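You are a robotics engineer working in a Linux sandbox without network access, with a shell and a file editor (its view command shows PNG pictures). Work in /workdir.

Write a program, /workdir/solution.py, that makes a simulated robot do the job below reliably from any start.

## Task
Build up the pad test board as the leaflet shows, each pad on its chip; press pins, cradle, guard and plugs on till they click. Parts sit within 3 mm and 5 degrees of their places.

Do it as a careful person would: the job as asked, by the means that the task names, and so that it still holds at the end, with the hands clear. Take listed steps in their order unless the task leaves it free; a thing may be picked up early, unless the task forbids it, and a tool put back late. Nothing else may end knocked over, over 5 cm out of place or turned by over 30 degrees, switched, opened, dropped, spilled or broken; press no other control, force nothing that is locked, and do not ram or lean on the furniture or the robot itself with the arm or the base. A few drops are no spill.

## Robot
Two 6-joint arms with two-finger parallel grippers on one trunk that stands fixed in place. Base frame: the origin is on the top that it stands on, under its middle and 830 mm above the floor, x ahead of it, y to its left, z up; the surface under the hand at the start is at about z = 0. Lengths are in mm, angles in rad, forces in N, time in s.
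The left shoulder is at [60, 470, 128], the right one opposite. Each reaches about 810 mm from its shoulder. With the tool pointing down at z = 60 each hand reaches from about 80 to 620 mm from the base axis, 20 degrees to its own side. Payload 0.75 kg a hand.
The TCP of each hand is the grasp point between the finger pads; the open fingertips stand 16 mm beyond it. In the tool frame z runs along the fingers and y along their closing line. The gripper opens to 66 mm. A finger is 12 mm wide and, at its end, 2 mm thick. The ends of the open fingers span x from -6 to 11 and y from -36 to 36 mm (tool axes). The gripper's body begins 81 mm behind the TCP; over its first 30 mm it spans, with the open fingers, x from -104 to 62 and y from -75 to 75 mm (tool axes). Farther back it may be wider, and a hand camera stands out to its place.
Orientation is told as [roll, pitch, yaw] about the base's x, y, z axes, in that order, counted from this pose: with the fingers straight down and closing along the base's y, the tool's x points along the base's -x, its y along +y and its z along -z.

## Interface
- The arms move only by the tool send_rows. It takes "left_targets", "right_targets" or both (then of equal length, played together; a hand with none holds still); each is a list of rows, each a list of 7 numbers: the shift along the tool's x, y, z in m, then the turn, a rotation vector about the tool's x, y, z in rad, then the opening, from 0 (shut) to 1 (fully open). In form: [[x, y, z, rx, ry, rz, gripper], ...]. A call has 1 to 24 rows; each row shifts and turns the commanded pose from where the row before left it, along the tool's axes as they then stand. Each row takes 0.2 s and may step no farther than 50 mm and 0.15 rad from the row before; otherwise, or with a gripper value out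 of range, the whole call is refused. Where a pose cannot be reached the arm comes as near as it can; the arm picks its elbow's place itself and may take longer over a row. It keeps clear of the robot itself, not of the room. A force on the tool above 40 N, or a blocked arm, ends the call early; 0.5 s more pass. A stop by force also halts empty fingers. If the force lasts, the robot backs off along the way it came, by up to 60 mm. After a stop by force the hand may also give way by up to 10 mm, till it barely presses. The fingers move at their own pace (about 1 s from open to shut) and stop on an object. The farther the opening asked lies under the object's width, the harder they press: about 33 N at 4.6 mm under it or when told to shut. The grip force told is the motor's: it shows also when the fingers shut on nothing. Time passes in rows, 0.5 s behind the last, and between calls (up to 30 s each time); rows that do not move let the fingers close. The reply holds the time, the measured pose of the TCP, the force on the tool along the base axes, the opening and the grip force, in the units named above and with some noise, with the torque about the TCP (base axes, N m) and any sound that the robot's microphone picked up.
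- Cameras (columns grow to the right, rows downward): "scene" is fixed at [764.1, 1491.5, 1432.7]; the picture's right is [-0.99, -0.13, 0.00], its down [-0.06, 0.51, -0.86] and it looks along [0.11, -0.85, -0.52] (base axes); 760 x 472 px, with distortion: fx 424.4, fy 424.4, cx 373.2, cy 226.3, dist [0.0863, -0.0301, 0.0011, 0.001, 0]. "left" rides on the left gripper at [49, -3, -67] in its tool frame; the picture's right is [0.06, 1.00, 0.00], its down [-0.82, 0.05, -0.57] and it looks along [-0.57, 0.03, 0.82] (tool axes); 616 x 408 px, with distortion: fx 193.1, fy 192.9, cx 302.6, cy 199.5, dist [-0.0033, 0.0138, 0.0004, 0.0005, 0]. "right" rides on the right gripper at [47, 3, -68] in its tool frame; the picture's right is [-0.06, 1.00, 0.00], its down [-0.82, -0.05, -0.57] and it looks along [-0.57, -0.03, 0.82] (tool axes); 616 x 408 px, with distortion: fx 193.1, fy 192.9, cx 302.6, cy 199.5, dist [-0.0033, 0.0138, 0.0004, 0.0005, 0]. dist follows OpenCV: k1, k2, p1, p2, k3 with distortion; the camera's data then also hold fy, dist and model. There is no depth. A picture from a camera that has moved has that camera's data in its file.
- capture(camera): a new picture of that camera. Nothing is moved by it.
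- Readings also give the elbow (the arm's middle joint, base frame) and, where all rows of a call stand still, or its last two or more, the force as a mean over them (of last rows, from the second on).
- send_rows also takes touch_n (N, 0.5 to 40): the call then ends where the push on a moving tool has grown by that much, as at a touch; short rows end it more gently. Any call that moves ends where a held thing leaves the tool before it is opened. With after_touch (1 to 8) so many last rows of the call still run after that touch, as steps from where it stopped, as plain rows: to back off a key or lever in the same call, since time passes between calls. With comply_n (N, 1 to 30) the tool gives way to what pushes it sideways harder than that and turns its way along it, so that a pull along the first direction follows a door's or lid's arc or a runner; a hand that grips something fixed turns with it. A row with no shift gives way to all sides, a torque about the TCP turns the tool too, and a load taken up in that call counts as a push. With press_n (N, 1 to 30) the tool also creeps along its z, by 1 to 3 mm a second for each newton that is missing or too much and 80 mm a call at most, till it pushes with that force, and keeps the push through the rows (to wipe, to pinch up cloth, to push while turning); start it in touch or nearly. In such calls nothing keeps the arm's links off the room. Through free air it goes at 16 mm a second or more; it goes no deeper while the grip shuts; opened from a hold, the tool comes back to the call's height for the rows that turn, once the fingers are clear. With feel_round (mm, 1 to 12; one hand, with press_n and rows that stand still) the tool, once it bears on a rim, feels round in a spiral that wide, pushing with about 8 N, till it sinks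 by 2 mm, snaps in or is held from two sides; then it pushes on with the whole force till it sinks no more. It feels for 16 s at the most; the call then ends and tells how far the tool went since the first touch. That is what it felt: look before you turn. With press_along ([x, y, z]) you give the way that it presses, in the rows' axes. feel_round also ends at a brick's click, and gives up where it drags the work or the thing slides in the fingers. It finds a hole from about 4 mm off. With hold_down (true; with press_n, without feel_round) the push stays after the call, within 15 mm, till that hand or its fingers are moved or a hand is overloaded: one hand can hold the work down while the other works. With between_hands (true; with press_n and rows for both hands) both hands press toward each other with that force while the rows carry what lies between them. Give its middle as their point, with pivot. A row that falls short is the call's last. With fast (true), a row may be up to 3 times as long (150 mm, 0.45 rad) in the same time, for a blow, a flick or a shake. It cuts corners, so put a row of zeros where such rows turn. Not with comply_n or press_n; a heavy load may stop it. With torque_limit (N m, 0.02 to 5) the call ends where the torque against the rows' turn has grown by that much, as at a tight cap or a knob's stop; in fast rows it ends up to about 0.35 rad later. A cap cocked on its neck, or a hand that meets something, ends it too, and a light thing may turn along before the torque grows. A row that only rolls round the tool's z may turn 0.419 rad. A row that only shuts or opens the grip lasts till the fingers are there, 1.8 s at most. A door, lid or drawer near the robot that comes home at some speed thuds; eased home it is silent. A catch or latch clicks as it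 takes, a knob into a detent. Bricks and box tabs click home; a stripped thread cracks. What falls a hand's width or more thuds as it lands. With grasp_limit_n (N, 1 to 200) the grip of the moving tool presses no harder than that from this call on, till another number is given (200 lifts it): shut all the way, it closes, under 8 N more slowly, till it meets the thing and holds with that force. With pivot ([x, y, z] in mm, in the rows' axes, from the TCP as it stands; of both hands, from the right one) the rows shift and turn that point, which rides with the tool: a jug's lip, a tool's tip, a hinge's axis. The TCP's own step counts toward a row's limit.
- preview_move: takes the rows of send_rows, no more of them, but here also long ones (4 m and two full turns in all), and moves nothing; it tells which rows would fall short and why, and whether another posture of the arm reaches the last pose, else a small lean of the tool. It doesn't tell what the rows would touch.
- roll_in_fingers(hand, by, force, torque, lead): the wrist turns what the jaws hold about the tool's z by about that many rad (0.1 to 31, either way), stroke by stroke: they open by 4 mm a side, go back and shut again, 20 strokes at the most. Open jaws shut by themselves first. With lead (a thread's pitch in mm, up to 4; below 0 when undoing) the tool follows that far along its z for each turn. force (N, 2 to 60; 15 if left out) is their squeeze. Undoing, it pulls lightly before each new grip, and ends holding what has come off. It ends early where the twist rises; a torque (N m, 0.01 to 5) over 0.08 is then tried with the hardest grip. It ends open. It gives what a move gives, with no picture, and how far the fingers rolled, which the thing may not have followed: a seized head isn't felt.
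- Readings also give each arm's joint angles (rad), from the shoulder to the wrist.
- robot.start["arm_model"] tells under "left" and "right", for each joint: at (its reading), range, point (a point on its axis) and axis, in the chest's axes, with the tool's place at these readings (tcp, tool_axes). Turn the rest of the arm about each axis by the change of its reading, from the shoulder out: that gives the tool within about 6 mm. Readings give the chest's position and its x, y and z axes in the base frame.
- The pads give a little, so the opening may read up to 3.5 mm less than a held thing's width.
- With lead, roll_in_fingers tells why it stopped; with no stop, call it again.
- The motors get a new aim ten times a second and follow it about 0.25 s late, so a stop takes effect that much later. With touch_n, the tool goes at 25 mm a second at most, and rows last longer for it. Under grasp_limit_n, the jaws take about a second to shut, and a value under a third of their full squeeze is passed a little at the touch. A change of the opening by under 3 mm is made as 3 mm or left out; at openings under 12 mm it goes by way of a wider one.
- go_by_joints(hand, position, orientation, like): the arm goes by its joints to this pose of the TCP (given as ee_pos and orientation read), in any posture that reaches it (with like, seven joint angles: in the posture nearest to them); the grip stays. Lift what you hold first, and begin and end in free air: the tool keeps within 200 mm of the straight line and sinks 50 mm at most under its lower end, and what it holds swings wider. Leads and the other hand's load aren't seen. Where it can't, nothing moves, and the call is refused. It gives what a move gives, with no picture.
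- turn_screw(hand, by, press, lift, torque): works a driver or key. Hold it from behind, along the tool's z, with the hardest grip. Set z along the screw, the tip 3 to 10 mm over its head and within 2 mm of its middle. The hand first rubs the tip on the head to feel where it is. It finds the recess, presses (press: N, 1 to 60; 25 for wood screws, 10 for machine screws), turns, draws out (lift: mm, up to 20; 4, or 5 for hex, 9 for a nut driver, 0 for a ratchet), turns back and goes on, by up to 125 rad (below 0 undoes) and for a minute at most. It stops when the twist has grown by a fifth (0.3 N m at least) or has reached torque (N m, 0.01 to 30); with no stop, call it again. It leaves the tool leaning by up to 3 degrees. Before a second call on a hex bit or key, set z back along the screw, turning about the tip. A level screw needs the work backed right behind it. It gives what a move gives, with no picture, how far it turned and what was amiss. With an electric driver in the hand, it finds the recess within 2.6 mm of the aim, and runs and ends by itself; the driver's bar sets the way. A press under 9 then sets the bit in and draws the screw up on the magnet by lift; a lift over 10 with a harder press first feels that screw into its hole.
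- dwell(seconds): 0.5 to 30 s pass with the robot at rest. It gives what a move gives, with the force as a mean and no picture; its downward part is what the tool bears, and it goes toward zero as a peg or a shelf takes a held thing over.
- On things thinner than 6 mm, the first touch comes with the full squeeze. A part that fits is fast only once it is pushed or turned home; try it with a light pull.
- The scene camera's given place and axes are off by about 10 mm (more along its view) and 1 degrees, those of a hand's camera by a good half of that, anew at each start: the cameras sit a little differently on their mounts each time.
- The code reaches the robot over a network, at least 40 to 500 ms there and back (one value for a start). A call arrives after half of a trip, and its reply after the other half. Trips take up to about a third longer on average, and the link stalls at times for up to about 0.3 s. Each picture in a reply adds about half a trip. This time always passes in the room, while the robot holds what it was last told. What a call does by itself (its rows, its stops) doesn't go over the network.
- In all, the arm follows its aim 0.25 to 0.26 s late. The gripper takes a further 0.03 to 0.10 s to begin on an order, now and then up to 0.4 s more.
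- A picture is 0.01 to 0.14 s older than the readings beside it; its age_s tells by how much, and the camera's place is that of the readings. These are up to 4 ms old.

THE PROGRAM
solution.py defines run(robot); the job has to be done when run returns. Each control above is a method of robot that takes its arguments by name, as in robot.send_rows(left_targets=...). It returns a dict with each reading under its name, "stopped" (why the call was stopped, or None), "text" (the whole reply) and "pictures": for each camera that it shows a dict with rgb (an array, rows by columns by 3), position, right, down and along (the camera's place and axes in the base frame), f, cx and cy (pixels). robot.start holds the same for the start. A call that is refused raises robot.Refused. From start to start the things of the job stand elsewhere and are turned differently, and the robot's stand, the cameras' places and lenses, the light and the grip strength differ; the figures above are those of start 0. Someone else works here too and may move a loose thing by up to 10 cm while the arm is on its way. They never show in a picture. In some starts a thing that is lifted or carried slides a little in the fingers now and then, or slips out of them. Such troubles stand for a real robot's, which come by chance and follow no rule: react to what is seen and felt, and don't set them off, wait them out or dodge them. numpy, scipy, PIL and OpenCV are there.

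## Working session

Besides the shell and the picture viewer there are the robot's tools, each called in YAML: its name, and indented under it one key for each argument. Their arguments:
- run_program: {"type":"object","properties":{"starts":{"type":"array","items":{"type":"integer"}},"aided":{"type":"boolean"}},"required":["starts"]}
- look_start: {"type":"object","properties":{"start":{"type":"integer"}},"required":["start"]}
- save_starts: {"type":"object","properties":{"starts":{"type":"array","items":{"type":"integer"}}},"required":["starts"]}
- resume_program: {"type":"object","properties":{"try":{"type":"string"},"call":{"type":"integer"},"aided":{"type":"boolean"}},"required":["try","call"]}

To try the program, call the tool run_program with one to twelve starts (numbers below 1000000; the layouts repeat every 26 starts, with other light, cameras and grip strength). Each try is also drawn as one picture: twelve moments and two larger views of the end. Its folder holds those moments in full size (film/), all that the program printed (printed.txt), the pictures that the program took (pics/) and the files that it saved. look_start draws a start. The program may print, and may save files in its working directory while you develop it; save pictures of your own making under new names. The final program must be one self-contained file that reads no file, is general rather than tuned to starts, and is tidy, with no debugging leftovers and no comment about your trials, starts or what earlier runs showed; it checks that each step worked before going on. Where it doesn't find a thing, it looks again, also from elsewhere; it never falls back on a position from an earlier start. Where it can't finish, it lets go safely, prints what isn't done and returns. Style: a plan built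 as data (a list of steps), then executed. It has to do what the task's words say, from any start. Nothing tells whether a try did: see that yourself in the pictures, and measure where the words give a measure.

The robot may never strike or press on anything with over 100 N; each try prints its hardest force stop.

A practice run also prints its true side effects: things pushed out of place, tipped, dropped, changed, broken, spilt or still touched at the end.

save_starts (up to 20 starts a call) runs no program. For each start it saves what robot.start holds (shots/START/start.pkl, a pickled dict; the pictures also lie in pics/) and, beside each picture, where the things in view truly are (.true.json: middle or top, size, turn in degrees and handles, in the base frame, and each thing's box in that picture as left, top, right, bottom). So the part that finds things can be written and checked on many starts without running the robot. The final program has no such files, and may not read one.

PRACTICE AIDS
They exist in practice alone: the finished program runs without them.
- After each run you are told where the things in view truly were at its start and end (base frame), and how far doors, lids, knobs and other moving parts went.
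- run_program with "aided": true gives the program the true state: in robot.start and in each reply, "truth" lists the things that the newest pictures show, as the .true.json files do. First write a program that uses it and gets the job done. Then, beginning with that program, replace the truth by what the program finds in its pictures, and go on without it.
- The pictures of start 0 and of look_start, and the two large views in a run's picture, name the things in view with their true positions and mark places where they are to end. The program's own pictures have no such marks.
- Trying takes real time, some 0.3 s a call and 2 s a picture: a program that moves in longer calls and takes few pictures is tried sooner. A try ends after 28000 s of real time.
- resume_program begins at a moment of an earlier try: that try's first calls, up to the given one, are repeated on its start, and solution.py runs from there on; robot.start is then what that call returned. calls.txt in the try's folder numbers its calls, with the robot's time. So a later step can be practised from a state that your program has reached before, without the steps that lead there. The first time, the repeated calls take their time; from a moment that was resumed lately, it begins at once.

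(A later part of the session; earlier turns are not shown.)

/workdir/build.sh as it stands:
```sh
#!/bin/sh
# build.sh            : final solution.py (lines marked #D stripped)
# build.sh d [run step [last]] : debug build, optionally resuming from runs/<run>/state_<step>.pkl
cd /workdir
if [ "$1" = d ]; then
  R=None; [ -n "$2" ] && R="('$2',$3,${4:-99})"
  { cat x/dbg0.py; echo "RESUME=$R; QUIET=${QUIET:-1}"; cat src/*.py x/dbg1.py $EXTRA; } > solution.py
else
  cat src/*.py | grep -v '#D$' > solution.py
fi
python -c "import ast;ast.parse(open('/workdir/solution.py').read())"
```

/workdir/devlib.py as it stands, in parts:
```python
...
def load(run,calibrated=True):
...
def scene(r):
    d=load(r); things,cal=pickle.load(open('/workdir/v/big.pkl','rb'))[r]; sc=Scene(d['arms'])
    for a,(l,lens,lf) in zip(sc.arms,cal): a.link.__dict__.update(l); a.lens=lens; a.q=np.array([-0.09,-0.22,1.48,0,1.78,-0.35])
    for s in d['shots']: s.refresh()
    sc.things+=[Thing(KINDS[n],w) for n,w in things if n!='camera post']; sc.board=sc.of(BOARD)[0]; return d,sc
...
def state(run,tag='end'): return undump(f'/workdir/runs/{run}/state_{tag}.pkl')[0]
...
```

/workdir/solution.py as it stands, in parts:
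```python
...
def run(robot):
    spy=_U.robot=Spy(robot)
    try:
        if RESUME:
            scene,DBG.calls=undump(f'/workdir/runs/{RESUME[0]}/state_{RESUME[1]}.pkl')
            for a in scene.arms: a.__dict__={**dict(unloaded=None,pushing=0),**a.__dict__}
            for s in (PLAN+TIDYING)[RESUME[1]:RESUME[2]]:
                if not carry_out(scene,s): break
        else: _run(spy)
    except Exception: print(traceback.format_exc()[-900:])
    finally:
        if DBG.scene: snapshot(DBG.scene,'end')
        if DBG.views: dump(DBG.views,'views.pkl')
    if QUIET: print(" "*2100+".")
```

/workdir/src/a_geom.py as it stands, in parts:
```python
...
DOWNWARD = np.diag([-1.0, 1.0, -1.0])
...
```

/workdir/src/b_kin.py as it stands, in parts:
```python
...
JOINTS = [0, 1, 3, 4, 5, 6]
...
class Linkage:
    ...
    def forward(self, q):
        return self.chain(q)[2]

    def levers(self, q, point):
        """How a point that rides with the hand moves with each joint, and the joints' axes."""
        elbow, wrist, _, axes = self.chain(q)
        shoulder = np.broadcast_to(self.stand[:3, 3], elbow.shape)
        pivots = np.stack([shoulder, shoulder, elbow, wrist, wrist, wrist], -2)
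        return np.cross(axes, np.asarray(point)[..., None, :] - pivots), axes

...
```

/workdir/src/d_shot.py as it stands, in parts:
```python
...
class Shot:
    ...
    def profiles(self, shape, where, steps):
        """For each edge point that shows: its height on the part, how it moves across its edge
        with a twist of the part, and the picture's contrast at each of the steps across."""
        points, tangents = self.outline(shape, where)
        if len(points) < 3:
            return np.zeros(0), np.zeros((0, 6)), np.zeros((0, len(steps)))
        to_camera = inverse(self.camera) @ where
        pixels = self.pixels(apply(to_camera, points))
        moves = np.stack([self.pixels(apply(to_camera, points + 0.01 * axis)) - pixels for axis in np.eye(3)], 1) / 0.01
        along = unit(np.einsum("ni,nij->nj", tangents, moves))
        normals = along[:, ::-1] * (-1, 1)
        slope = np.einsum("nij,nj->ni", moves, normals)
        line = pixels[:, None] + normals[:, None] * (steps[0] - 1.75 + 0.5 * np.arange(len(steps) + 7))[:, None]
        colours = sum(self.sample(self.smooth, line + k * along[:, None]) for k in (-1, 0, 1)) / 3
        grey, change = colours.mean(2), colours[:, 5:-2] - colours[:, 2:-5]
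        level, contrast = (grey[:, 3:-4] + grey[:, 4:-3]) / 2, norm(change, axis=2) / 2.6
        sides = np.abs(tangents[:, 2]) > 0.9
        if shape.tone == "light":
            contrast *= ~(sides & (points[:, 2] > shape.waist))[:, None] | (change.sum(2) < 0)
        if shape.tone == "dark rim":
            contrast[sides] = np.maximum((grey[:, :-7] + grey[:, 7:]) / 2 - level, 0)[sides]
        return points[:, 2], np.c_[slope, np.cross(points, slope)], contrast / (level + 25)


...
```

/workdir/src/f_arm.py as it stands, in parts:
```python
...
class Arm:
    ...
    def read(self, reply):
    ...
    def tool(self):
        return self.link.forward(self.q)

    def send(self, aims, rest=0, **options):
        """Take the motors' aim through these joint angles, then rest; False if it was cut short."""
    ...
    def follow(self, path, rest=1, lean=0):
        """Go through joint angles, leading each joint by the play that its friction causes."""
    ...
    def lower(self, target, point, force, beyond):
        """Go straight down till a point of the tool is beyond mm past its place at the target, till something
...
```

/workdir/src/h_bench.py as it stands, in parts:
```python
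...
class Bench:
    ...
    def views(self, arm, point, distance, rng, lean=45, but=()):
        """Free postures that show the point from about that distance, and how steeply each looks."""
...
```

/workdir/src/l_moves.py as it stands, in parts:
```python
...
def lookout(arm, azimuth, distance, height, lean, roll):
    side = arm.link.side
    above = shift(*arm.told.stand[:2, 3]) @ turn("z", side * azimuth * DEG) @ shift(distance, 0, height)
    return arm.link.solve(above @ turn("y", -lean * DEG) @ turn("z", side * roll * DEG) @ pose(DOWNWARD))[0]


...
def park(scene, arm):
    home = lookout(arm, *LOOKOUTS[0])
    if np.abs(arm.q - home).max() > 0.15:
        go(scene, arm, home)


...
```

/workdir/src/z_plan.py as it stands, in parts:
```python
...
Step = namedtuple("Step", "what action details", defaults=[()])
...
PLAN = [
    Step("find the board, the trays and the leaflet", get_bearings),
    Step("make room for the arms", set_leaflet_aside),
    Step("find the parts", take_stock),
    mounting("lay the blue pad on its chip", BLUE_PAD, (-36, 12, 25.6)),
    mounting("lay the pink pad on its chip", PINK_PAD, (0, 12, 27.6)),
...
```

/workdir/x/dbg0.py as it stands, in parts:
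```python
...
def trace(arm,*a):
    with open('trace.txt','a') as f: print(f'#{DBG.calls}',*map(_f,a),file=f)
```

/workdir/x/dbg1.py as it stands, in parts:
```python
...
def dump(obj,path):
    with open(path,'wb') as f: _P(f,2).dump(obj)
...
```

run_program:
  starts: [2,10]
  aided: true

```text
start 2: the program ran to its end; ended at 581 s after 309 calls; force stops 0; side effects: none; picture: runs/026_start2/film.png
truly, at the start (base frame, mm): pad test board middle [240.0, 20.0, 22.0], turned -90.0 degrees; gap pad middle [200.0, 273.0, 19.0], turned -90.0 degrees; gap pad middle [199.0, 208.0, 18.0], turned -90.0 degrees; gap pad middle [200.0, 338.0, 20.0], turned -90.0 degrees; heat sink middle [277.0, 273.0, 23.0], turned -90.0 degrees; cooling fan middle [272.0, -194.0, 18.0], turned 172.0 degrees; cooling fan middle [328.0, -131.0, 18.0], turned -58.0 degrees; push pin middle [302.0, 125.0, 6.0], turned 89.0 degrees; push pin middle [363.0, 414.0, 6.0], turned -54.0 degrees; push pin middle [153.0, 184.0, 12.0], turned 164.0 degrees; fan cradle middle [178.0, -151.0, 20.0], turned 41.0 degrees; fan guard middle [265.0, -380.0, 15.0], turned 25.0 degrees; sensor plug middle [190.0, -327.0, 14.0], turned 28.0 degrees; sensor plug middle [259.0, -275.0, 14.0], turned 72.0 degrees; sensor plug middle [65.0, -228.0, 7.0], turned -154.0 degrees; test board leaflet middle [523.0, 110.0, 133.0], turned -90.0 degrees
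truly, at the end (base frame, mm): pad test board middle [240.0, 20.0, 22.0], turned -90.0 degrees; gap pad middle [200.0, 273.0, 19.0], turned -90.0 degrees; gap pad middle [199.0, 208.0, 18.0], turned -90.0 degrees; gap pad middle [200.0, 338.0, 20.0], turned -90.0 degrees; heat sink middle [277.0, 273.0, 23.0], turned -90.0 degrees; cooling fan middle [272.0, -194.0, 18.0], turned 172.0 degrees; cooling fan middle [328.0, -131.0, 18.0], turned -58.0 degrees; push pin middle [302.0, 125.0, 6.0], turned 89.0 degrees; push pin middle [186.0, 177.0, 14.0], turned 147.0 degrees; push pin middle [363.0, 414.0, 6.0], turned -54.0 degrees; push pin middle [153.0, 184.0, 12.0], turned 164.0 degrees; fan cradle middle [178.0, -151.0, 20.0], turned 41.0 degrees; fan guard middle [265.0, -380.0, 15.0], turned 25.0 degrees; sensor plug middle [190.0, -327.0, 14.0], turned 28.0 degrees; sensor plug middle [259.0, -275.0, 14.0], turned 72.0 degrees; sensor plug middle [65.0, -228.0, 7.0], turned -154.0 degrees
: find the parts; lay the blue pad on its chip; lay the pink pad on its chip; lay the yellow pad on its chip; set the heat sink on the pads; press the first pin in; press the second pin in; press the third pin in; press the fourth pin in; press the cradle on; lay the first fan in; lay the second fan in; press the guard on; press the red plug in; press the white plug in; press the orange plug in
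                                                                                                                                                                                                                                                                                                                                                                                                                                                                                                                                                                                                                                                                                                                                                                                                                                                                                                                                                                                                                                                                                                                                                                                                                                                                                                                                                                                                                                                                                                                                                                                                                                                                                                                                                                                                                                                                                                                                                                                                                                                                                                                                                                                    .

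start 10: the program ran to its end; ended at 2610 s after 1625 calls; force stops 0; side effects: none; picture: runs/026_start10/film.png
truly, at the start (base frame, mm): pad test board middle [400.0, 74.0, 22.0], turned 143.0 degrees; gap pad middle [243.0, -132.0, 19.0], turned 46.0 degrees; gap pad middle [288.0, -85.0, 18.0], turned 46.0 degrees; gap pad middle [198.0, -179.0, 20.0], turned 46.0 degrees; heat sink middle [187.0, -79.0, 23.0], turned 46.0 degrees; cooling fan middle [678.0, 358.0, 17.0], turned 171.0 degrees; cooling fan middle [436.0, 260.0, 18.0], turned 134.0 degrees; push pin middle [149.0, -214.0, 8.0], turned -168.0 degrees; push pin middle [8.0, -118.0, 6.0], turned 159.0 degrees; fan cradle middle [529.0, 151.0, 20.0], turned -86.0 degrees; fan guard middle [664.0, 232.0, 15.0], turned 132.0 degrees; sensor plug middle [470.0, 221.0, 14.0], turned -126.0 degrees; sensor plug middle [587.0, 444.0, 14.0], turned -84.0 degrees; sensor plug middle [627.0, 388.0, 14.0], turned 177.0 degrees; heat sink board middle [196.0, -87.0, 13.0], turned 46.0 degrees; test board leaflet middle [158.0, 253.0, 133.0], turned 39.0 degrees
truly, at the end (base frame, mm): pad test board middle [400.0, 74.0, 22.0], turned 143.0 degrees; gap pad middle [423.0, 43.0, 29.0], turned -36.0 degrees; gap pad middle [396.0, 67.0, 30.0], turned 53.0 degrees; gap pad middle [198.0, -179.0, 20.0], turned 46.0 degrees; heat sink middle [187.0, -79.0, 23.0], turned 46.0 degrees; cooling fan middle [678.0, 361.0, 16.0], turned 164.0 degrees; cooling fan middle [436.0, 260.0, 18.0], turned 134.0 degrees; push pin middle [149.0, -214.0, 8.0], turned -168.0 degrees; push pin middle [56.0, -57.0, 8.0], turned -72.0 degrees; push pin middle [174.0, 43.0, 14.0], turned -83.0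 degrees; push pin middle [8.0, -118.0, 6.0], turned 159.0 degrees; fan cradle middle [529.0, 151.0, 20.0], turned -86.0 degrees; fan guard middle [664.0, 232.0, 15.0], turned 132.0 degrees; sensor plug middle [470.0, 221.0, 15.0], turned -126.0 degrees; sensor plug middle [587.0, 444.0, 14.0], turned -81.0 degrees; sensor plug middle [626.0, 388.0, 15.0], turned 177.0 degrees
truly, parts that move: seventh island drawer slides from 0 (shut) to 360 (open) mm: 0 at the start, 0 to 0 on the way, 0 at the end; sixth island drawer slides from 0 (shut) to 360 (open) mm: 0 at the start, 0 to 0 on the way, 0 at the end
s away call 1625 t=2610
  #1625 ok 0s
not done: lay the pink pad on its chip; lay the yellow pad on its chip; set the heat sink on the pads; press the first pin in; press the second pin in; press the third pin in; press the fourth pin in; press the cradle on; lay the first fan in; lay the second fan in; press the guard on; press the red plug in; press the white plug in; press the orange plug in
                                                                                                                                                                                                                                                                                                                                                                                                                                                                                                                                                                                                                                                                                                                                                                                                                                                                                                                                                                                                                                                                                                                                                                                                                                                                                                                                                                                                                                     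                                                                                                                                                                                                                                                                                                                                                                                                                                                                                                                                                                                                                                                                                                                                               .
```

```bash
cd /workdir
sed -i 's/if QUIET: print(" "\*2100+".")/if QUIET: print("\\n".join(["."+" "*400]*7))/' x/dbg1.py; grep -v '^ *\.*$' runs/026_start2/printed.txt | cut -c1-160 | head -30; echo; grep -v '^ *\.*$' runs/026_start10/printed.txt | cut -c1-160 | sed -n 8,110p
```

```text
== [0] find the board, the trays and the leaflet call 0 t=0
  #133 ok 141s
== [1] make room for the arms call 133 t=250
  #133 ok 0s
== [2] find the parts call 133 t=250
  #159 TEXT left left hand out of reach, approached as far as the arm can: row 12 (row 12: the arm would meet the robot's body; short by 
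find the parts: the left arm was stopped: None
  #257 TEXT right right hand out of reach, approached as far as the arm can: row 14 (row 14: the arm would meet the robot's body; short by
find the parts: the right arm was stopped: None
  #304 TEXT left left hand out of reach, approached as far as the arm can: row 9 (row 9: the arm would meet the robot's body; short by 12
find the parts: the left arm was stopped: None
  #305 TEXT left left hand out of reach, approached as far as the arm can: row 2 (row 2: the arm would meet the robot's body; short by 6.
find the parts: the left arm was stopped: None
  #306 TEXT left left hand out of reach, approached as far as the arm can: row 2 (row 2: the arm would meet the robot's body; short by 7.
find the parts: the left arm was stopped: None
  #307 TEXT left left hand out of reach, approached as far as the arm can: row 3 (row 3: the arm would meet the robot's body; short by 4.
find the parts: the left arm was stopped: None
  #307 FAILED 133s
== [] lay down what is held call 307 t=575
  #307 ok 0s
== [18] put the leaflet back call 307 t=575
  #307 ok 0s
== [19] take the hands away call 307 t=575
  #309 ok 2s
not done: find the parts; lay the blue pad on its chip; lay the pink pad on its chip; lay the yellow pad on its chip; set the heat sink on the pads; press the f

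  #183 set 2.70 [0.6 3.3 2] [-3.14 -0.03 -1.9]
  #195 leaflet 0.51 668 [2.62 0.05 0 0 0 0.32]
  #197 ok 60s
== [2] find the parts call 197 t=427
  #300 heat sink [0.78]
  #300   truth heat sink [182 -78 24] err [-4.73 0.88 1.28] tilt 0 
  #300 cradle [0.75]
  #300   truth cradle [523 152 19] err [-5.83 0.74 -0.87] tilt 0 
  #300 guard [0.72 0.21]
  #300   truth guard [659 233 14] err [-5.16 0.84 -0.95] tilt 8 
  #300 fan []
  #300 blue pad [0.82 0.3 0.28 0.14 0.11]
  #300   truth blue pad [238 -131 20] err [-4.91 1.23 0.97] tilt 2 
  #300 yellow pad [0.79 0.28 0.2 0.14 0.04]
  #300   truth yellow pad [193 -178 21] err [-5.23 1.34 0.76] tilt 1 
  #300 pink pad [0.74 0.4 0.28 0 0]
  #300   truth pink pad [282 -84 19] err [-5.55 1.32 1.23] tilt 0 
  #300 red plug [0.82 0.27 0.24 0.23 0.22]
  #300   truth red plug [463 222 15] err [-6.65 1.03 0.69] tilt 93 
  #300 orange plug [0.72 0.24 0.24 0.23 0.23]
  #300   truth orange plug [621 389 14] err [-6.01 1.17 -0.13] tilt 91 
  #300 pin [0.65 0.61 0.59 0.45 0.38 0.34 0.34 0.33]
  #300   truth pin [51 -56 9.47] err [-5.12 1.37 1.47] tilt 93 
  #306  closer 0.64
  #306   truth pin [143 -213 11] err [-5.8 0.9 3.47] tilt 95 
  #316  closer 0.68
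  #316   truth pin [168 44 15] err [-5.75 0.62 1.16] tilt 85 
  #325  closer 0.58
  #325   truth pin [3.33 -117 7.39] err [-4.67 1.32 1.39] tilt 84 
  #325 white plug [0.7 0.49 0.48 0.47 0.46]
  #325   truth white plug [581 445 16] err [-5.76 1.34 1.92] tilt 86 
  #325 ok 185s
== [3] lay the blue pad on its chip call 325 t=696
  #325 move blue pad right 0.92 True 36
  #333 approach blue pad [0.86]
  #333   truth blue pad [237 -131 20] err [-5.74 1.46 1.19] tilt 1 
  #339 at -1.00 [0.43 -0.82 0.9] 25.02
  #340 shut 23.00
  #348 held 0.86 72 [-0.32 0.26 -0.34 0.19 -2.03 -0.32]
  #348 board 0.66 927 [0.83 -0.75 0.32 0.13 -0.1 -0.06]
  #356 over True [0.2 -0.13 -0.77]
  #358 held 0.91 72 [-0.96 -0.27 0.61 0.26 0.69 0.14]
  #358 board 0.69 404 [-0.28 0.11 0.02 0.07 -0.13 -0.11]
  #360 over True [0.16 -0.05 0.21]
  #370 in 0 3.54 [0.02 -0.3 3.54]
  #372 over True [-0.22 -0.29 0.23]
  #374 held 0.93 73 [-0.28 -0.03 0.21 0.03 0.14 0.11]
  #374 board 0.69 407 [-0.06 -0.06 0.06 0.01 0.03 0.01]
  #376 over True [-0.23 0.05 0.38]
  #386 in 1 3.68 [-0.2 -0.11 3.68]
  #395 over False [0.33 -0.48 0.25]
  #405 in 2 3.74 [-0.68 0.51 3.74]
  #411 over True [0.05 0.24 0.35]
  #421 in 3 3.73 [-0.56 -0.39 3.73]
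  #430 over False [0.41 -0.19 0.28]
  #440 in 4 3.75 [-0.04 -0.58 3.75]
  #449 over False [-0.52 -1.09 0.24]
  #459 in 5 3.65 [0.11 -0.03 3.65]
  #468 over False [-0.66 0.51 0.28]
  #478 in 6 3.75 [-0.11 -0.51 3.75]
  #487 over False [0.71 -0.9 0.37]
  #497 in 7 3.86 [0.37 -0.06 3.86]
  #504 over True [0.09 0.07 0.28]
  #514 in 8 3.55 [-0.1 0.16 3.55]
  #523 over False [1.26 0.29 0.46]
  #533 in 9 3.76 [-0.64 -0.7 3.76]
  #542 over False [0.22 0.41 0.21]
  #552 in 10 3.77 [-0.39 -0.34 3.77]
  #561 over False [-1.94 -0.29 0.07]
  #571 in 11 3.47 [-1.41 0.93 3.47]
  #580 over False [-1.99 0.21 0.55]
  #590 in 12 3.64 [-0.26 0.53 3.64]
  #599 over False [1.04 0.1 0.02]
  #609 in 13 3.62 [1 -0.74 3.62]
  #618 over False [0.3 -1.24 0.3]
  #628 in 14 3.61 [1.06 -0.57 3.61]
  #637 over False [0.73 0.23 0.2]
  #647 in 15 3.53 [0.04 -0.89 3.53]
lay the blue pad on its chip: the blue pad doesn't go in
  #653 held 0.87 74 [1.66 0.39 -1.17 -0.12 -0.52 -0.12]
  #664 move blue pad right 0.90 True 36
  #672 approach blue pad [0.88]
  #672   truth blue pad [453 -89 3.97] err [-5.15 2.53 0.97] tilt 1 
  #691 at 0.94 [-0.15 0.1 -0.98] 25.38
  #692 shut 23.40
  #700 held 0.70 83 [-1.18 -0.01 0.52 0.13 -2.08 -0.32]
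  #700 board 0.69 1025 [0.1 -0.32 -0.27 -0.04 0.03 0.25]
  #702 over True [-0.46 0.36 -1.16]
  #704 held 0.84 85 [0.19 -0.11 -0.84 -0.1 1.8 0.15]
  #704 board 0.69 426 [-0.28 0.17 0.15 0.09 -0.08 -0.2]
  #711 over True [-0.22 0.13 0.01]
  #728 in 0 0.76 [-0.07 -0.61 0.76]
  #738 board 0.78 1456 [0.2 -0.23 -0.38 -0.21 0.09 0.21]
  #738 mounted 0.85 232 [0.9 -1.47 0.63 -0.72 -1.7 0.29]
  #738 ok 256s
== [4] lay the pink pad on its chip call 738 t=1207
  #738 move pink pad right 0.91 True 36
  #746 approach pink pad [0.87]
  #746   truth pink pad [283 -84 19] err [-5.29 1.46 1.17] tilt 1 
  #752 at -1.83 [0.6 0.22 1.73] 24.78
  #753 shut 23.00
  #762 held 0.77 72 [-1.52 0.06 0.56 0.13 -0.13 -0.07]
  #762 board 0.53 1263 [0.34 -0.13 0.41 0.08 -0.04 0.17]
```

```bash
cd /workdir && sed -n '/^#33[5-9]/p;/^#36[0-9]/p;/^#37[0-9]/p;/^#38[0-6]/p;/^#7[12][0-9]/p' runs/026_start10/trace.txt | sed 's/<.*>//' | cut -c1-120; grep -v '^ *\.*$' runs/026_start10/printed.txt | cut -c1-160 | sed -n '111,400p' | grep -v " over \| in [0-9]" | head -60; grep "TEXT" runs/026_start2/printed.txt | head -3
```

```text
#338 2.22 0 [-0.17 0.14 2.22] [0.13 -0.13 0.13] [2.2 4 5.2]
#339 -1.00 0 [0.58 0.6 -1] [0.33 -0.13 0.19] [-0.6 -1.1 4.7]
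#361 3.73 1.08 [0.24 -0.12 3.73] [-0 -0.24 -0.15] [1.2 3.6 6.2]
#362 3.65 2.09 [-0.07 -0.57 3.65] [-0.06 0.16 -0.18] [-11 -16 1.3]
#363 3.54 3.09 [-0.07 -0.49 3.54] [0.05 0.22 -0.07] [0.4 0 8.5]
#364 3.62 4.20 [-0.01 -0.52 3.62] [0.25 0.17 -0.01] [-2 -5.5 7.2]
#365 3.72 5.33 [0 -0.41 3.72] [0.25 0.11 -0.01] [2.9 5.5 9.1]
#366 3.54 6.29 [0.32 0.1 3.54] [-0 -0.22 0.11] [6 8.6 15]
#367 3.56 7.36 [0.38 0.04 3.56] [-0.17 -0.22 0.27] [-4.4 -6 7.1]
#368 3.56 8.43 [0.37 0.15 3.56] [-0.21 -0.22 0.16] [0.1 -1.9 9.2]
#369 3.66 9.54 [0.01 -0.37 3.66] [-0.05 0.23 -0.02] [-8.5 -14 7.2]
#370 3.54 10.54 [0.02 -0.3 3.54] [0.07 0.28 -0.03] [-2.2 -6.3 7.2]
#377 3.88 1.06 [-0.13 0.15 3.88] [-0.22 -0.09 0.04] [-12 -19 1.8]
#378 3.85 2.11 [-0.08 0.21 3.85] [-0.03 -0.1 -0.06] [-8.3 -15 3.1]
#379 3.85 3.17 [-0.1 0.18 3.85] [0.03 0.01 -0.07] [-6.8 -11 4.3]
#380 3.85 4.24 [-0.2 0.19 3.85] [0.02 0.02 0.04] [-6.4 -7.6 4]
#381 3.85 5.30 [-0.2 -0.01 3.85] [0.02 0.02 0.04] [-6.7 -7.9 2.5]
#382 3.74 6.30 [-0.3 -0.06 3.74] [0.15 0.13 -0.07] [-3.8 -5.1 9.3]
#383 3.74 7.36 [-0.3 -0.06 3.74] [0.15 0.13 -0.07] [4.8 7.4 12]
#384 3.75 8.43 [-0.28 -0.09 3.75] [0 -0.09 0.15] [7.2 10 13]
#385 3.68 9.46 [-0.24 -0.13 3.68] [-0.22 -0.08 0.31] [-6.2 -8.2 6.6]
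#386 3.68 10.52 [-0.2 -0.11 3.68] [-0.1 0.26 0.28] [-1.7 -4.2 11]
#712 1.16 0 [0.76 -0.05 1.16] [0.07 -0.08 -0.06] [14 19 -1.7]
#713 0.67 0.30 [0.3 0.32 0.67] [0.01 -0.3 0.06] [14 19 0.3]
#714 0.78 0.95 [0.27 0.15 0.78] [-0.11 -0.3 0.06] [1.2 2.4 1.9]
#715 0.77 1.53 [0.21 -0.98 0.77] [0.07 0.09 0.04] [-1.2 -3.3 0.5]
#716 1.19 2.37 [-1.01 -0.07 1.19] [-0.04 0.09 -0.07] [-11 -15 -1.4]
#717 2.58 3.77 [-0.36 0.74 2.58] [-0 -0.03 -0.23] [-12 -18 -1]
#718 2.38 4.72 [0.21 0.17 2.38] [-0.05 -0.02 -0.07] [2 1.9 3]
#719 2.08 5.59 [0.32 0.06 2.08] [0 -0.02 0.04] [2.3 3.7 2.6]
#720 0.88 5.95 [-0.14 -0.79 0.88] [0.01 0.21 0.03] [-4 -6.5 -0.9]
#721 1.17 6.71 [-0.45 -1.06 1.17] [0.18 0.38 0.13] [-10 -15 -1.8]
#722 0.81 7.09 [-0.08 0.94 0.81] [-0.28 -0.2 -0.32] [6.4 11 4.1]
#723 0.76 7.65 [-0 0.97 0.76] [0.07 -0.19 -0.05] [3.5 5.5 0.8]
#724 0.80 8.25 [-0.09 0.84 0.8] [-0.15 -0.18 0.2] [5.3 8.8 3.1]
#725 0.69 8.78 [-0.32 -0.26 0.69] [-0.09 0.09 -0.17] [0 1.8 1.5]
#726 0.66 9.35 [-0.26 -0.61 0.66] [0.19 0.09 0.04] [4.3 6.8 6.8]
#727 0.76 10.00 [-0.17 -0.61 0.76] [0.14 0.09 -0.06] [-5.9 -5.4 4.5]
#728 0.76 10.59 [-0.07 -0.61 0.76] [0.14 0.09 -0.07] [-4.8 -5.3 5.3]
  #768 held 0.89 72 [-0.66 -0.02 0.48 0.4 -0.1 -0.2]
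  #768 board 0.57 585 [-0.2 0.32 -0.14 0.18 0.04 -0.11]
  #790 held 0.87 85 [-0.65 0.02 -0.86 0.1 -8.32 0.07]
  #790 board 0.57 571 [0.08 0.09 0.26 -0.01 -0.02 0.01]
lay the pink pad on its chip: the pink pad doesn't go in
  #1071 held 0.80 70 [1.01 0.11 0.62 -0.29 9.49 0.25]
  #1082 move pink pad right 0.98 True 36
  #1090 approach pink pad [0.8]
  #1090   truth pink pad [137 127 4.19] err [-6.06 1.53 2.19] tilt 2 
  #1112 at 0.74 [-0.04 -0.75 -0.67] 25.55
  #1113 shut 23.00
  #1121 held 0.75 83 [-1.48 0.16 0.01 -0.92 0.75 0.57]
  #1121 board 0.58 1354 [0.14 -0.46 -0.2 -0.16 0.11 -0.02]
  #1126 held 0.80 89 [-2.38 0.34 0.53 0.01 -6.97 -0.54]
  #1126 board 0.56 603 [-0.17 0.29 0.29 0.15 -0.08 0.01]
  #1152 board 0.66 1682 [0.09 -0.43 -0.39 -0.04 0 -0.04]
  #1152 mounted 0.84 309 [3.99 -1.36 1.56 1.78 -1.49 0.36]
lay the pink pad on its chip: the pink pad doesn't sit right
  #1153 move pink pad right 1.67 True 30
  #1160 approach pink pad []
lay the pink pad on its chip: the pink pad isn't where it was
  #1179 pink pad [0.53 0.19 0.14 0.06 0.04]
  #1188  closer 0.38
  #1194  closer 0.09
  #1200  closer 0.14
  #1307 pink pad [0.29 0.2 0.19 0.18 0.1]
  #1315  closer 0.17
  #1321  closer 0.31
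  #1327  closer 0.31
  #1333  closer 0.15
lay the pink pad on its chip: no pink pad is to be seen
  #1438 pink pad [0.24 0.22 0.2 0.17 0.15]
  #1447  closer 0.19
  #1453  closer 0.21
  #1459  closer 0.18
  #1465  closer 0.37
lay the pink pad on its chip: no pink pad is to be seen
  #1569 pink pad [0.47 0.3 0.13 0.08 0]
  #1578  closer 0.39
  #1584  closer 0.18
lay the pink pad on its chip: no pink pad is to be seen
  #1584 FAILED 646s
== [] lay down what is held call 1584 t=2510
  #1585 ok 1s
== [18] put the leaflet back call 1585 t=2512
  #1596 leaflet 0.64 712 [-0.55 -1.66 0 0.01 -0 -0.52]
  #1596 way 12.82 [-0.7 -0.89 2.26 -0.27 1.3 -0.97]
  #1600 gripped 2.70 [-1.8 -4.1 2.4]
  #1611 set 2.70 [-1.2 -6.5 5.9] [1.63 -2.74 -3.4]
  #1623 leaflet 0.61 679 [-3.98 0.33 -0.01 -0.03 0 0.32]
  #1625 ok 40s
== [19] take the hands away call 1625 t=2610
  #1625 ok 0s
not done: lay the pink pad on its chip; lay the yellow pad on its chip; set the heat sink on the pads; press the first pin in; press the second pin in; press th
  #159 TEXT left left hand out of reach, approached as far as the arm can: row 12 (row 12: the arm would meet the robot's body; short by 
  #257 TEXT right right hand out of reach, approached as far as the arm can: row 14 (row 14: the arm would meet the robot's body; short by
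  #304 TEXT left left hand out of reach, approached as far as the arm can: row 9 (row 9: the arm would meet the robot's body; short by 12
```

```bash
cd /workdir && cat > x/e1.py <<'E'

def probe(scene):
    out=[]
    for a in scene.arms:
        for rad,lean in((260,0),(430,0),(590,0),(700,35)):
            q=lookout(a,-10 if a.name=='left' else 10,rad,110,lean,20); a.follow(np.linspace(a.q,q,25)[1:]); a0=a.aim.copy(); L=[]
            if not L: print(a.reply['text'] if not out else '')
            amp=np.array([12,50,30,20,20,25])/1000
            for s in np.r_[np.linspace(0,1,8),np.linspace(1,-1,17)[1:],np.linspace(-1,1,17)[1:]]:
                a.send([a0+amp*s],1); lv,ax=a.link.levers(a.q,a.tool[:3,3]); q1=a.q.copy()
                tau=lv@a.force/1000+ax@np.array(a.reply[a.name+'_wrist_torque'])
                if rad==590: a.read(a.robot.dwell(seconds=1))
                L.append([a.aim.copy(),q1,tau,a.q.copy()])
            out.append((a.name,rad,np.array(L)))
        park(scene,a)
    pickle.dump(out,open('hyst.pkl','wb'))
PLAN[2]=Step('probe',probe)
E
EXTRA=x/e1.py ./build.sh d 026_start2 2 3
```

```text
(no output)
```

resume_program:
  try: "runs/026_start2"
  call: 133

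```text
start 2: the program ran to its end; ended at 823 s after 420 calls; force stops 1, the hardest at 40 N; side effects: none; picture: runs/027_start2/film.png
truly, at the start (base frame, mm): pad test board middle [240.0, 20.0, 22.0], turned -90.0 degrees; gap pad middle [200.0, 273.0, 19.0], turned -90.0 degrees; gap pad middle [199.0, 208.0, 18.0], turned -90.0 degrees; gap pad middle [200.0, 338.0, 20.0], turned -90.0 degrees; heat sink middle [277.0, 273.0, 23.0], turned -90.0 degrees; cooling fan middle [272.0, -194.0, 18.0], turned 172.0 degrees; cooling fan middle [328.0, -131.0, 18.0], turned -58.0 degrees; push pin middle [302.0, 125.0, 6.0], turned 89.0 degrees; push pin middle [363.0, 414.0, 6.0], turned -54.0 degrees; push pin middle [153.0, 184.0, 12.0], turned 164.0 degrees; fan cradle middle [178.0, -151.0, 20.0], turned 41.0 degrees; fan guard middle [265.0, -380.0, 15.0], turned 25.0 degrees; sensor plug middle [190.0, -327.0, 14.0], turned 28.0 degrees; sensor plug middle [259.0, -275.0, 14.0], turned 72.0 degrees; sensor plug middle [65.0, -228.0, 7.0], turned -154.0 degrees; test board leaflet middle [523.0, 110.0, 133.0], turned -90.0 degrees
truly, at the end (base frame, mm): pad test board middle [240.0, 20.0, 22.0], turned -90.0 degrees; gap pad middle [200.0, 273.0, 19.0], turned -90.0 degrees; gap pad middle [199.0, 208.0, 18.0], turned -90.0 degrees; gap pad middle [200.0, 338.0, 20.0], turned -90.0 degrees; heat sink middle [277.0, 273.0, 23.0], turned -90.0 degrees; cooling fan middle [272.0, -194.0, 18.0], turned 172.0 degrees; cooling fan middle [328.0, -131.0, 18.0], turned -58.0 degrees; push pin middle [302.0, 125.0, 6.0], turned 89.0 degrees; push pin middle [363.0, 414.0, 6.0], turned -54.0 degrees; push pin middle [153.0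, 184.0, 12.0], turned 164.0 degrees; fan cradle middle [178.0, -151.0, 20.0], turned 41.0 degrees; fan guard middle [265.0, -380.0, 15.0], turned 25.0 degrees; sensor plug middle [190.0, -327.0, 14.0], turned 28.0 degrees; sensor plug middle [259.0, -275.0, 14.0], turned 72.0 degrees; sensor plug middle [65.0, -228.0, 7.0], turned -154.0 degrees; table sign middle [470.0, -550.0, 55.0], turned -176.0 degrees
                                                                                       
.                                                                                                                                                                                                                                                                                                                                                                                                                
.                                                                                                                                                                                                                                                                                                                                                                                                                
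.                                                                                                                                                                                                                                                                                                                                                                                                                
.                                                                                                                                                                                                                                                                                                                                                                                                                
.                                                                                                                                                                                                                                                                                                                                                                                                                
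.
```

```bash
cd /workdir && grep -v '^ *\.*$' runs/027_start2/printed.txt | cut -c1-200 | head -30; python -c "import matplotlib; print(matplotlib.__version__)"; cat > t.py <<'E'
import pickle,numpy as np,cv2,sys
O=pickle.load(open(sys.argv[1],'rb')); W,H=230,150; im=np.full((H*4,W*6,3),255,np.uint8)
for name,rad,L in O:
    r=[260,430,590,700].index(rad); c=(200,0,0) if name=='left' else (0,0,220)
    for j in range(6):
        a=L[:,0,j]-L[0,0,j]; off=L[:,0,j]-L[:,1,j]; off=off-(off.max()+off.min())/2; amp=np.abs(a).max()
        P=np.c_[W*j+W/2+a/amp*W*.45,H*r+H/2-off/amp*H*.6].astype(np.int32); cv2.polylines(im,[P],False,c,1,cv2.LINE_AA)
        for p in P: cv2.circle(im,tuple(p),2,c,-1)
        cv2.putText(im,f'{np.ptp(off)*500:.1f}',(W*j+5,H*r+(15 if name=='left' else 32)),0,.5,c,1)
    K=[np.polyfit(L[:,0,j]-L[:,1,j],L[:,2,j],1) for j in range(6)]
    print(name,rad,'K',[int(k[0]) for k in K],'res',[round(float(np.std(L[:,2,j]-np.polyval(K[j],L[:,0,j]-L[:,1,j]))),2) for j in range(6)],'tau',L[:,2].min(0).round(1),L[:,2].max(0).round(1),'creep',(np.abs(L[:,3]-L[:,1]).max(0)*1000).round(1))
cv2.imwrite('v/a.png',im)
E
python t.py runs/027_start2/hyst.pkl
```

```text
== [2] probe call 133 t=0
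time: 256.1
left_ee_pos: [306.6, 517.7, 106.9]
left_orientation: [-0.033, 0.041, -0.278]
left_ft_force: [12.0, 1.2, -0.2]
left_mean force: [12.31, 1.28, 0.04]
left_wrist_torque: [0.01, 0.33, 0.02]
left_opening: 66.0
left_gripper_force: 0.1
left_joint angles: [-0.201, -0.23, 0.0, 2.239, 0.012, 1.183, -0.482]
left_elbow: [50.0, 468.0, 434.0]
right_ee_pos: [351.9, -488.4, 322.1]
right_orientation: [0.084, -0.124, 0.195]
right_ft_force: [2.3, -0.6, -3.7]
right_mean force: [1.62, -0.08, -3.95]
right_wrist_torque: [0.03, -0.21, 0.03]
right_opening: 65.8
right_gripper_force: 0.0
right_joint angles: [-0.145, -0.239, 0.0, 1.518, 0.122, 1.773, -0.316]
right_elbow: [47.1, -468.0, 433.9]
left joints allow a turn about the tool's z of: [2.443, -3.491]
chest position: [-0.2, 0.0, 128.1]
chest axes: [[1.0, 0.0, 0.0], [0.0, 1.0, 0.0], [0.0, 0.0, 1.0]]
  #301 STOPPED left stopped in row 1 (left hand): the force on the tool passed its limit at 40 N (the readings are from after the stop); the commanded pose is n [-8.9 -0.4 -3.3]
  #553 ok 179s
.                                                                                                                                                                                                       
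.                                                                                                                                                                                                       
.                                                                                                                                                                                                       
.                                                                                                                                                                                                       
.                                                                                                                                                                                                       
left 260 K [-41, -101, -208, -70, 29, -2] res [0.21, 0.39, 0.68, 0.16, 0.41, 0.04] tau [-0.5 -1.6 -3.1 -0.4 -1.8 -0.1] [0.5 2.1 1.8 0.5 0.4 0.1] creep [0. 0. 0. 0. 0. 0.]
left 430 K [-48, -90, -284, -43, -6, -4] res [0.24, 0.67, 1.15, 0.14, 0.81, 0.03] tau [-0.8 -2.4 -3.1 -0.3 -1.6 -0.1] [0.5 3.  4.  0.3 2.2 0.1] creep [0. 0. 0. 0. 0. 0.]
left 590 K [-67, -26, 13, -20, -46, -2] res [0.28, 1.15, 1.24, 0.13, 1.77, 0.03] tau [-0.8 -1.8 -3.1 -0.4 -4.5 -0.1] [0.6 3.3 2.9 0.3 3.  0.1] creep [ 1.6 63.5 66.2  3.5 43.8  3.2]
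left 700 K [-108, -3, -8, -35, 4, -5] res [0.32, 1.76, 1.61, 0.14, 1.88, 0.03] tau [-1.  -2.3 -2.6 -0.3 -3.8 -0.1] [0.7 4.1 3.4 0.3 3.7 0.1] creep [0. 0. 0. 0. 0. 0.]
right 260 K [-13, -113, -219, -27, -45, 0] res [0.19, 0.36, 0.76, 0.15, 0.37, 0.03] tau [-0.4 -1.6 -2.8 -0.4 -1.3 -0.1] [0.4 2.1 2.3 0.3 1.  0.1] creep [0. 0. 0. 0. 0. 0.]
right 430 K [-101, -99, -274, -37, -54, -1] res [0.27, 0.87, 1.38, 0.14, 0.97, 0.04] tau [-0.6 -2.2 -3.8 -0.3 -2.7 -0.1] [0.8 3.1 4.5 0.4 2.4 0.1] creep [0. 0. 0. 0. 0. 0.]
right 590 K [-94, 1, 4, -19, -33, -1] res [0.33, 1.15, 1.27, 0.16, 1.53, 0.04] tau [-1.  -1.8 -3.1 -0.4 -4.4 -0.1] [0.6 2.8 2.6 0.3 3.2 0.1] creep [ 0.8 34.2 74.3  2.3 38.3  4.4]
right 700 K [34, -37, 39, -16, -81, -7] res [0.55, 2.17, 2.96, 0.14, 2.88, 0.05] tau [-1.3 -3.4 -5.  -0.4 -5.4 -0.1] [0.8 4.4 5.6 0.2 5.1 0.1] creep [0. 0. 0. 0. 0. 0.]Traceback (most recent call last):
  File "<string>", line 1, in <module>
    import matplotlib; print(matplotlib.__version__)
    ^^^^^^^^^^^^^^^^^
ModuleNotFoundError: No module named 'matplotlib'
```

View /workdir/v/a.png

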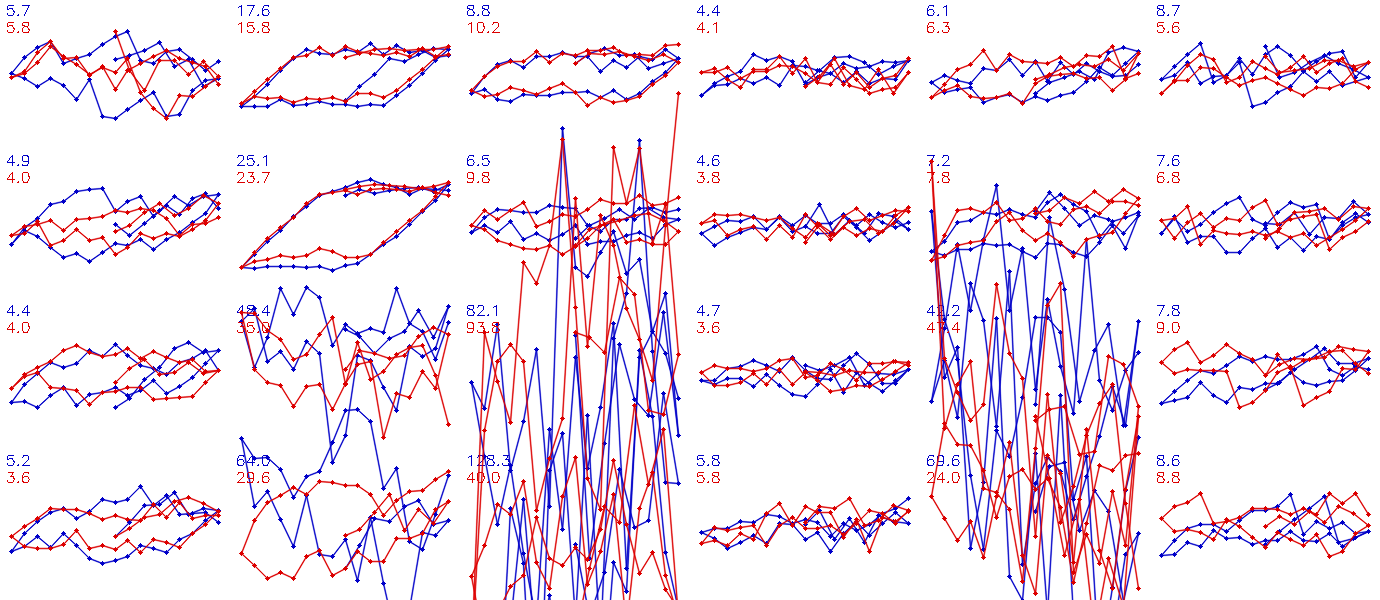

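```bash
cd /workdir && sed -i 's/if QUIET: print(.*/if QUIET: print("."*2100)/' x/dbg1.py && cat > x/e1.py <<'E'

def probe(scene):
    out=[]; N=[]
    raw=lambda a:np.concatenate([a.reply[a.name+k] for k in('_ee_pos','_orientation','_joint angles','_ft_force','_wrist_torque')])
    for a in scene.arms:
        for rad,lean in((260,0),(430,0),(540,0),(680,35)):
            q=lookout(a,-10 if a.name=='left' else 10,rad,90,lean,20); a.follow(np.linspace(a.q,q,25)[1:]); a0=a.aim.copy(); L=[]
            if rad==540: N.append([(a.read(a.robot.dwell(seconds=.5)),raw(a))[1] for _ in range(15)])
            amp=np.array([12,60,30,20,20,25])/1000
            for s in np.r_[np.linspace(0,1,8),np.linspace(1,-1,17)[1:],np.linspace(-1,1,17)[1:]]:
                a.send([a0+amp*s],1); L.append(np.r_[a.aim,raw(a)])
            out.append((a.name,rad,np.array(L)))
        park(scene,a)
    pickle.dump((out,N),open('hyst.pkl','wb'))
PLAN[2]=Step('probe',probe)
E
EXTRA=x/e1.py ./build.sh d 026_start2 2 3
```

```text
(no output)
```

resume_program:
  try: "runs/026_start2"
  call: 133

```text
start 2: the program ran to its end; ended at 716 s after 370 calls; force stops 0; side effects: none; picture: runs/028_start2/film.png
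truly, at the start (base frame, mm): pad test board middle [240.0, 20.0, 22.0], turned -90.0 degrees; gap pad middle [200.0, 273.0, 19.0], turned -90.0 degrees; gap pad middle [199.0, 208.0, 18.0], turned -90.0 degrees; gap pad middle [200.0, 338.0, 20.0], turned -90.0 degrees; heat sink middle [277.0, 273.0, 23.0], turned -90.0 degrees; cooling fan middle [272.0, -194.0, 18.0], turned 172.0 degrees; cooling fan middle [328.0, -131.0, 18.0], turned -58.0 degrees; push pin middle [302.0, 125.0, 6.0], turned 89.0 degrees; push pin middle [363.0, 414.0, 6.0], turned -54.0 degrees; push pin middle [153.0, 184.0, 12.0], turned 164.0 degrees; fan cradle middle [178.0, -151.0, 20.0], turned 41.0 degrees; fan guard middle [265.0, -380.0, 15.0], turned 25.0 degrees; sensor plug middle [190.0, -327.0, 14.0], turned 28.0 degrees; sensor plug middle [259.0, -275.0, 14.0], turned 72.0 degrees; sensor plug middle [65.0, -228.0, 7.0], turned -154.0 degrees; test board leaflet middle [523.0, 110.0, 133.0], turned -90.0 degrees
truly, at the end (base frame, mm): pad test board middle [240.0, 20.0, 22.0], turned -90.0 degrees; gap pad middle [200.0, 273.0, 19.0], turned -90.0 degrees; gap pad middle [199.0, 208.0, 18.0], turned -90.0 degrees; gap pad middle [200.0, 338.0, 20.0], turned -90.0 degrees; heat sink middle [277.0, 273.0, 23.0], turned -90.0 degrees; cooling fan middle [272.0, -194.0, 18.0], turned 172.0 degrees; cooling fan middle [328.0, -131.0, 18.0], turned -58.0 degrees; push pin middle [302.0, 125.0, 6.0], turned 89.0 degrees; push pin middle [363.0, 414.0, 6.0], turned -54.0 degrees; push pin middle [153.0, 184.0, 12.0], turned 164.0 degrees; fan cradle middle [178.0, -151.0, 20.0], turned 41.0 degrees; fan guard middle [265.0, -380.0, 15.0], turned 25.0 degrees; sensor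 plug middle [190.0, -327.0, 14.0], turned 28.0 degrees; sensor plug middle [259.0, -275.0, 14.0], turned 72.0 degrees; sensor plug middle [65.0, -228.0, 7.0], turned -154.0 degrees; table sign middle [470.0, -550.0, 55.0], turned -176.0 degrees
== [2] probe call 133 t=0
  #503 ok 154s
....................................................................................................................................................................................................................................................................................................................................................................................................................................................................................................................................................................................................................................................................................................................................................................................................................................................................................................................................................................................................................................................................................................................................................................................................................................................................................................................................................................................................................................................................................................................................................................................................................................................................................................................................................................................................................................................................................................................................................................................................................................................................................................................................................................................
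```

```bash
cd /workdir && cat > t.py <<'E'
from devlib import *
np.set_printoptions(precision=2)
O,N=pickle.load(open('runs/028_start2/hyst.pkl','rb')); sc=state('026_start2'); W,H=230,150; im=np.full((H*4,W*6,3),255,np.uint8)
for n in N: print('noise',np.std(n,0)*np.r_[1,1,1,[1000]*10,1,1,1,1,1,1])
for name,rad,L in O:
    a=sc.arms[name=='right']; r=[260,430,540,680].index(rad); c=(200,0,0) if name=='left' else (0,0,220); aim=L[:,:6]; q=L[:,12:19][:,JOINTS]
    T=a.told.forward(q); e=L[:,6:9]-T[:,:3,3]; R=Rotation.from_euler('xyz',L[:,9:12]).as_matrix()@DOWNWARD; er=Rotation.from_matrix(R@np.swapaxes(T[:,:3,:3],1,2)).as_rotvec()*1000
    lv,ax=a.told.levers(q,T[:,:3,3]); tau=np.einsum('nij,nj->ni',lv,L[:,19:22])/1000+np.einsum('nij,nj->ni',ax,L[:,22:25])
    print(name,rad,'q',q[0],'e',e.mean(0),e.std(0),'er',er.mean(0),er.std(0),'off',((aim-q).max(0)+(aim-q).min(0))*500)
    for j in range(6):
        x=aim[:,j]-aim[0,j]; off=aim[:,j]-q[:,j]; off=off-(off.max()+off.min())/2; amp=np.abs(x).max()
        P=np.c_[W*j+W/2+x/amp*W*.45,H*r+H/2-off/amp*H*.7].astype(np.int32); cv2.polylines(im,[P],False,c,1,cv2.LINE_AA)
        for p in P: cv2.circle(im,tuple(p),2,c,-1)
        k=np.polyfit(off,tau[:,j],1)
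        cv2.putText(im,f'{np.ptp(off)*500:.1f} K{k[0]:.0f} r{np.std(tau[:,j]-np.polyval(k,off)):.2f}',(W*j+5,H*r+(15 if name=='left' else 32)),0,.5,c,1)
cv2.imwrite('v/a.png',im)
E
python t.py
```

```text
noise [0.12 0.17 0.44 0.34 0.68 0.   0.   1.74 0.   1.44 0.98 0.   0.   2.39 0.79 0.63 0.02 0.02 0.02]
noise [0.27 0.14 0.36 0.34 0.5  0.68 1.   1.78 0.   1.7  0.94 1.   0.   3.97 0.72 0.93 0.02 0.05 0.02]
left 260 q [-0.2  -0.22  2.28  0.01  1.11 -0.47] e [ 0.08 -0.1  -0.05] [0.25 0.21 0.24] er [-0.44 -1.04  0.69] [0.82 1.14 0.84] off [  1.55 -12.07  -4.29  -1.19  -1.38   3.37]
left 430 q [-0.18  0.33  1.61  0.01  1.26 -0.46] e [ 0.13  0.01 -0.02] [0.22 0.28 0.28] er [-0.31 -1.09  1.18] [0.79 1.02 0.96] off [ -0.23 -23.42  -2.81  -2.59  -3.25   1.21]
left 540 q [-0.18  0.74  0.95  0.01  1.53 -0.46] e [ 0.05 -0.09 -0.15] [0.22 0.31 0.4 ] er [-0.31 -0.67  0.94] [0.85 1.   0.85] off [ -0.13 -33.7    3.71  -2.26  -7.96   1.44]
left 680 q [-0.18  0.88  0.79  0.01  0.93 -0.46] e [ 0.03  0.01 -0.1 ] [0.21 0.42 0.52] er [-0.51 -0.85  0.69] [0.79 1.32 1.05] off [  1.24 -35.09   1.3   -3.97 -10.01   1.8 ]
right 260 q [ 0.12 -0.22  2.27  0.13  1.08 -0.33] e [ 0.14  0.05 -0.12] [0.27 0.2  0.19] er [ 0.41 -0.83 -0.88] [0.78 0.99 0.94] off [ 1.08 -8.11 -4.58  1.52 -6.05  0.42]
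right 430 q [ 0.13  0.32  1.63  0.13  1.23 -0.31] e [ 0.12  0.08 -0.15] [0.21 0.26 0.31] er [ 0.4  -0.81 -1.08] [0.75 1.16 0.96] off [  2.51 -19.76  -4.66   1.89  -3.69   1.41]
right 540 q [ 0.13  0.72  0.97  0.13  1.48 -0.31] e [ 0.06  0.11 -0.23] [0.23 0.37 0.39] er [ 0.37 -0.28 -0.8 ] [0.94 1.36 1.  ] off [  1.65 -27.53  -2.29   0.95  -5.91   1.66]
right 680 q [ 0.14  0.87  0.81  0.13  0.88 -0.31] e [ 0.13  0.09 -0.04] [0.21 0.4  0.48] er [ 0.63 -0.64 -0.58] [0.84 0.98 0.88] off [  1.46 -30.09  -2.37   1.48  -9.3    3.07]
```

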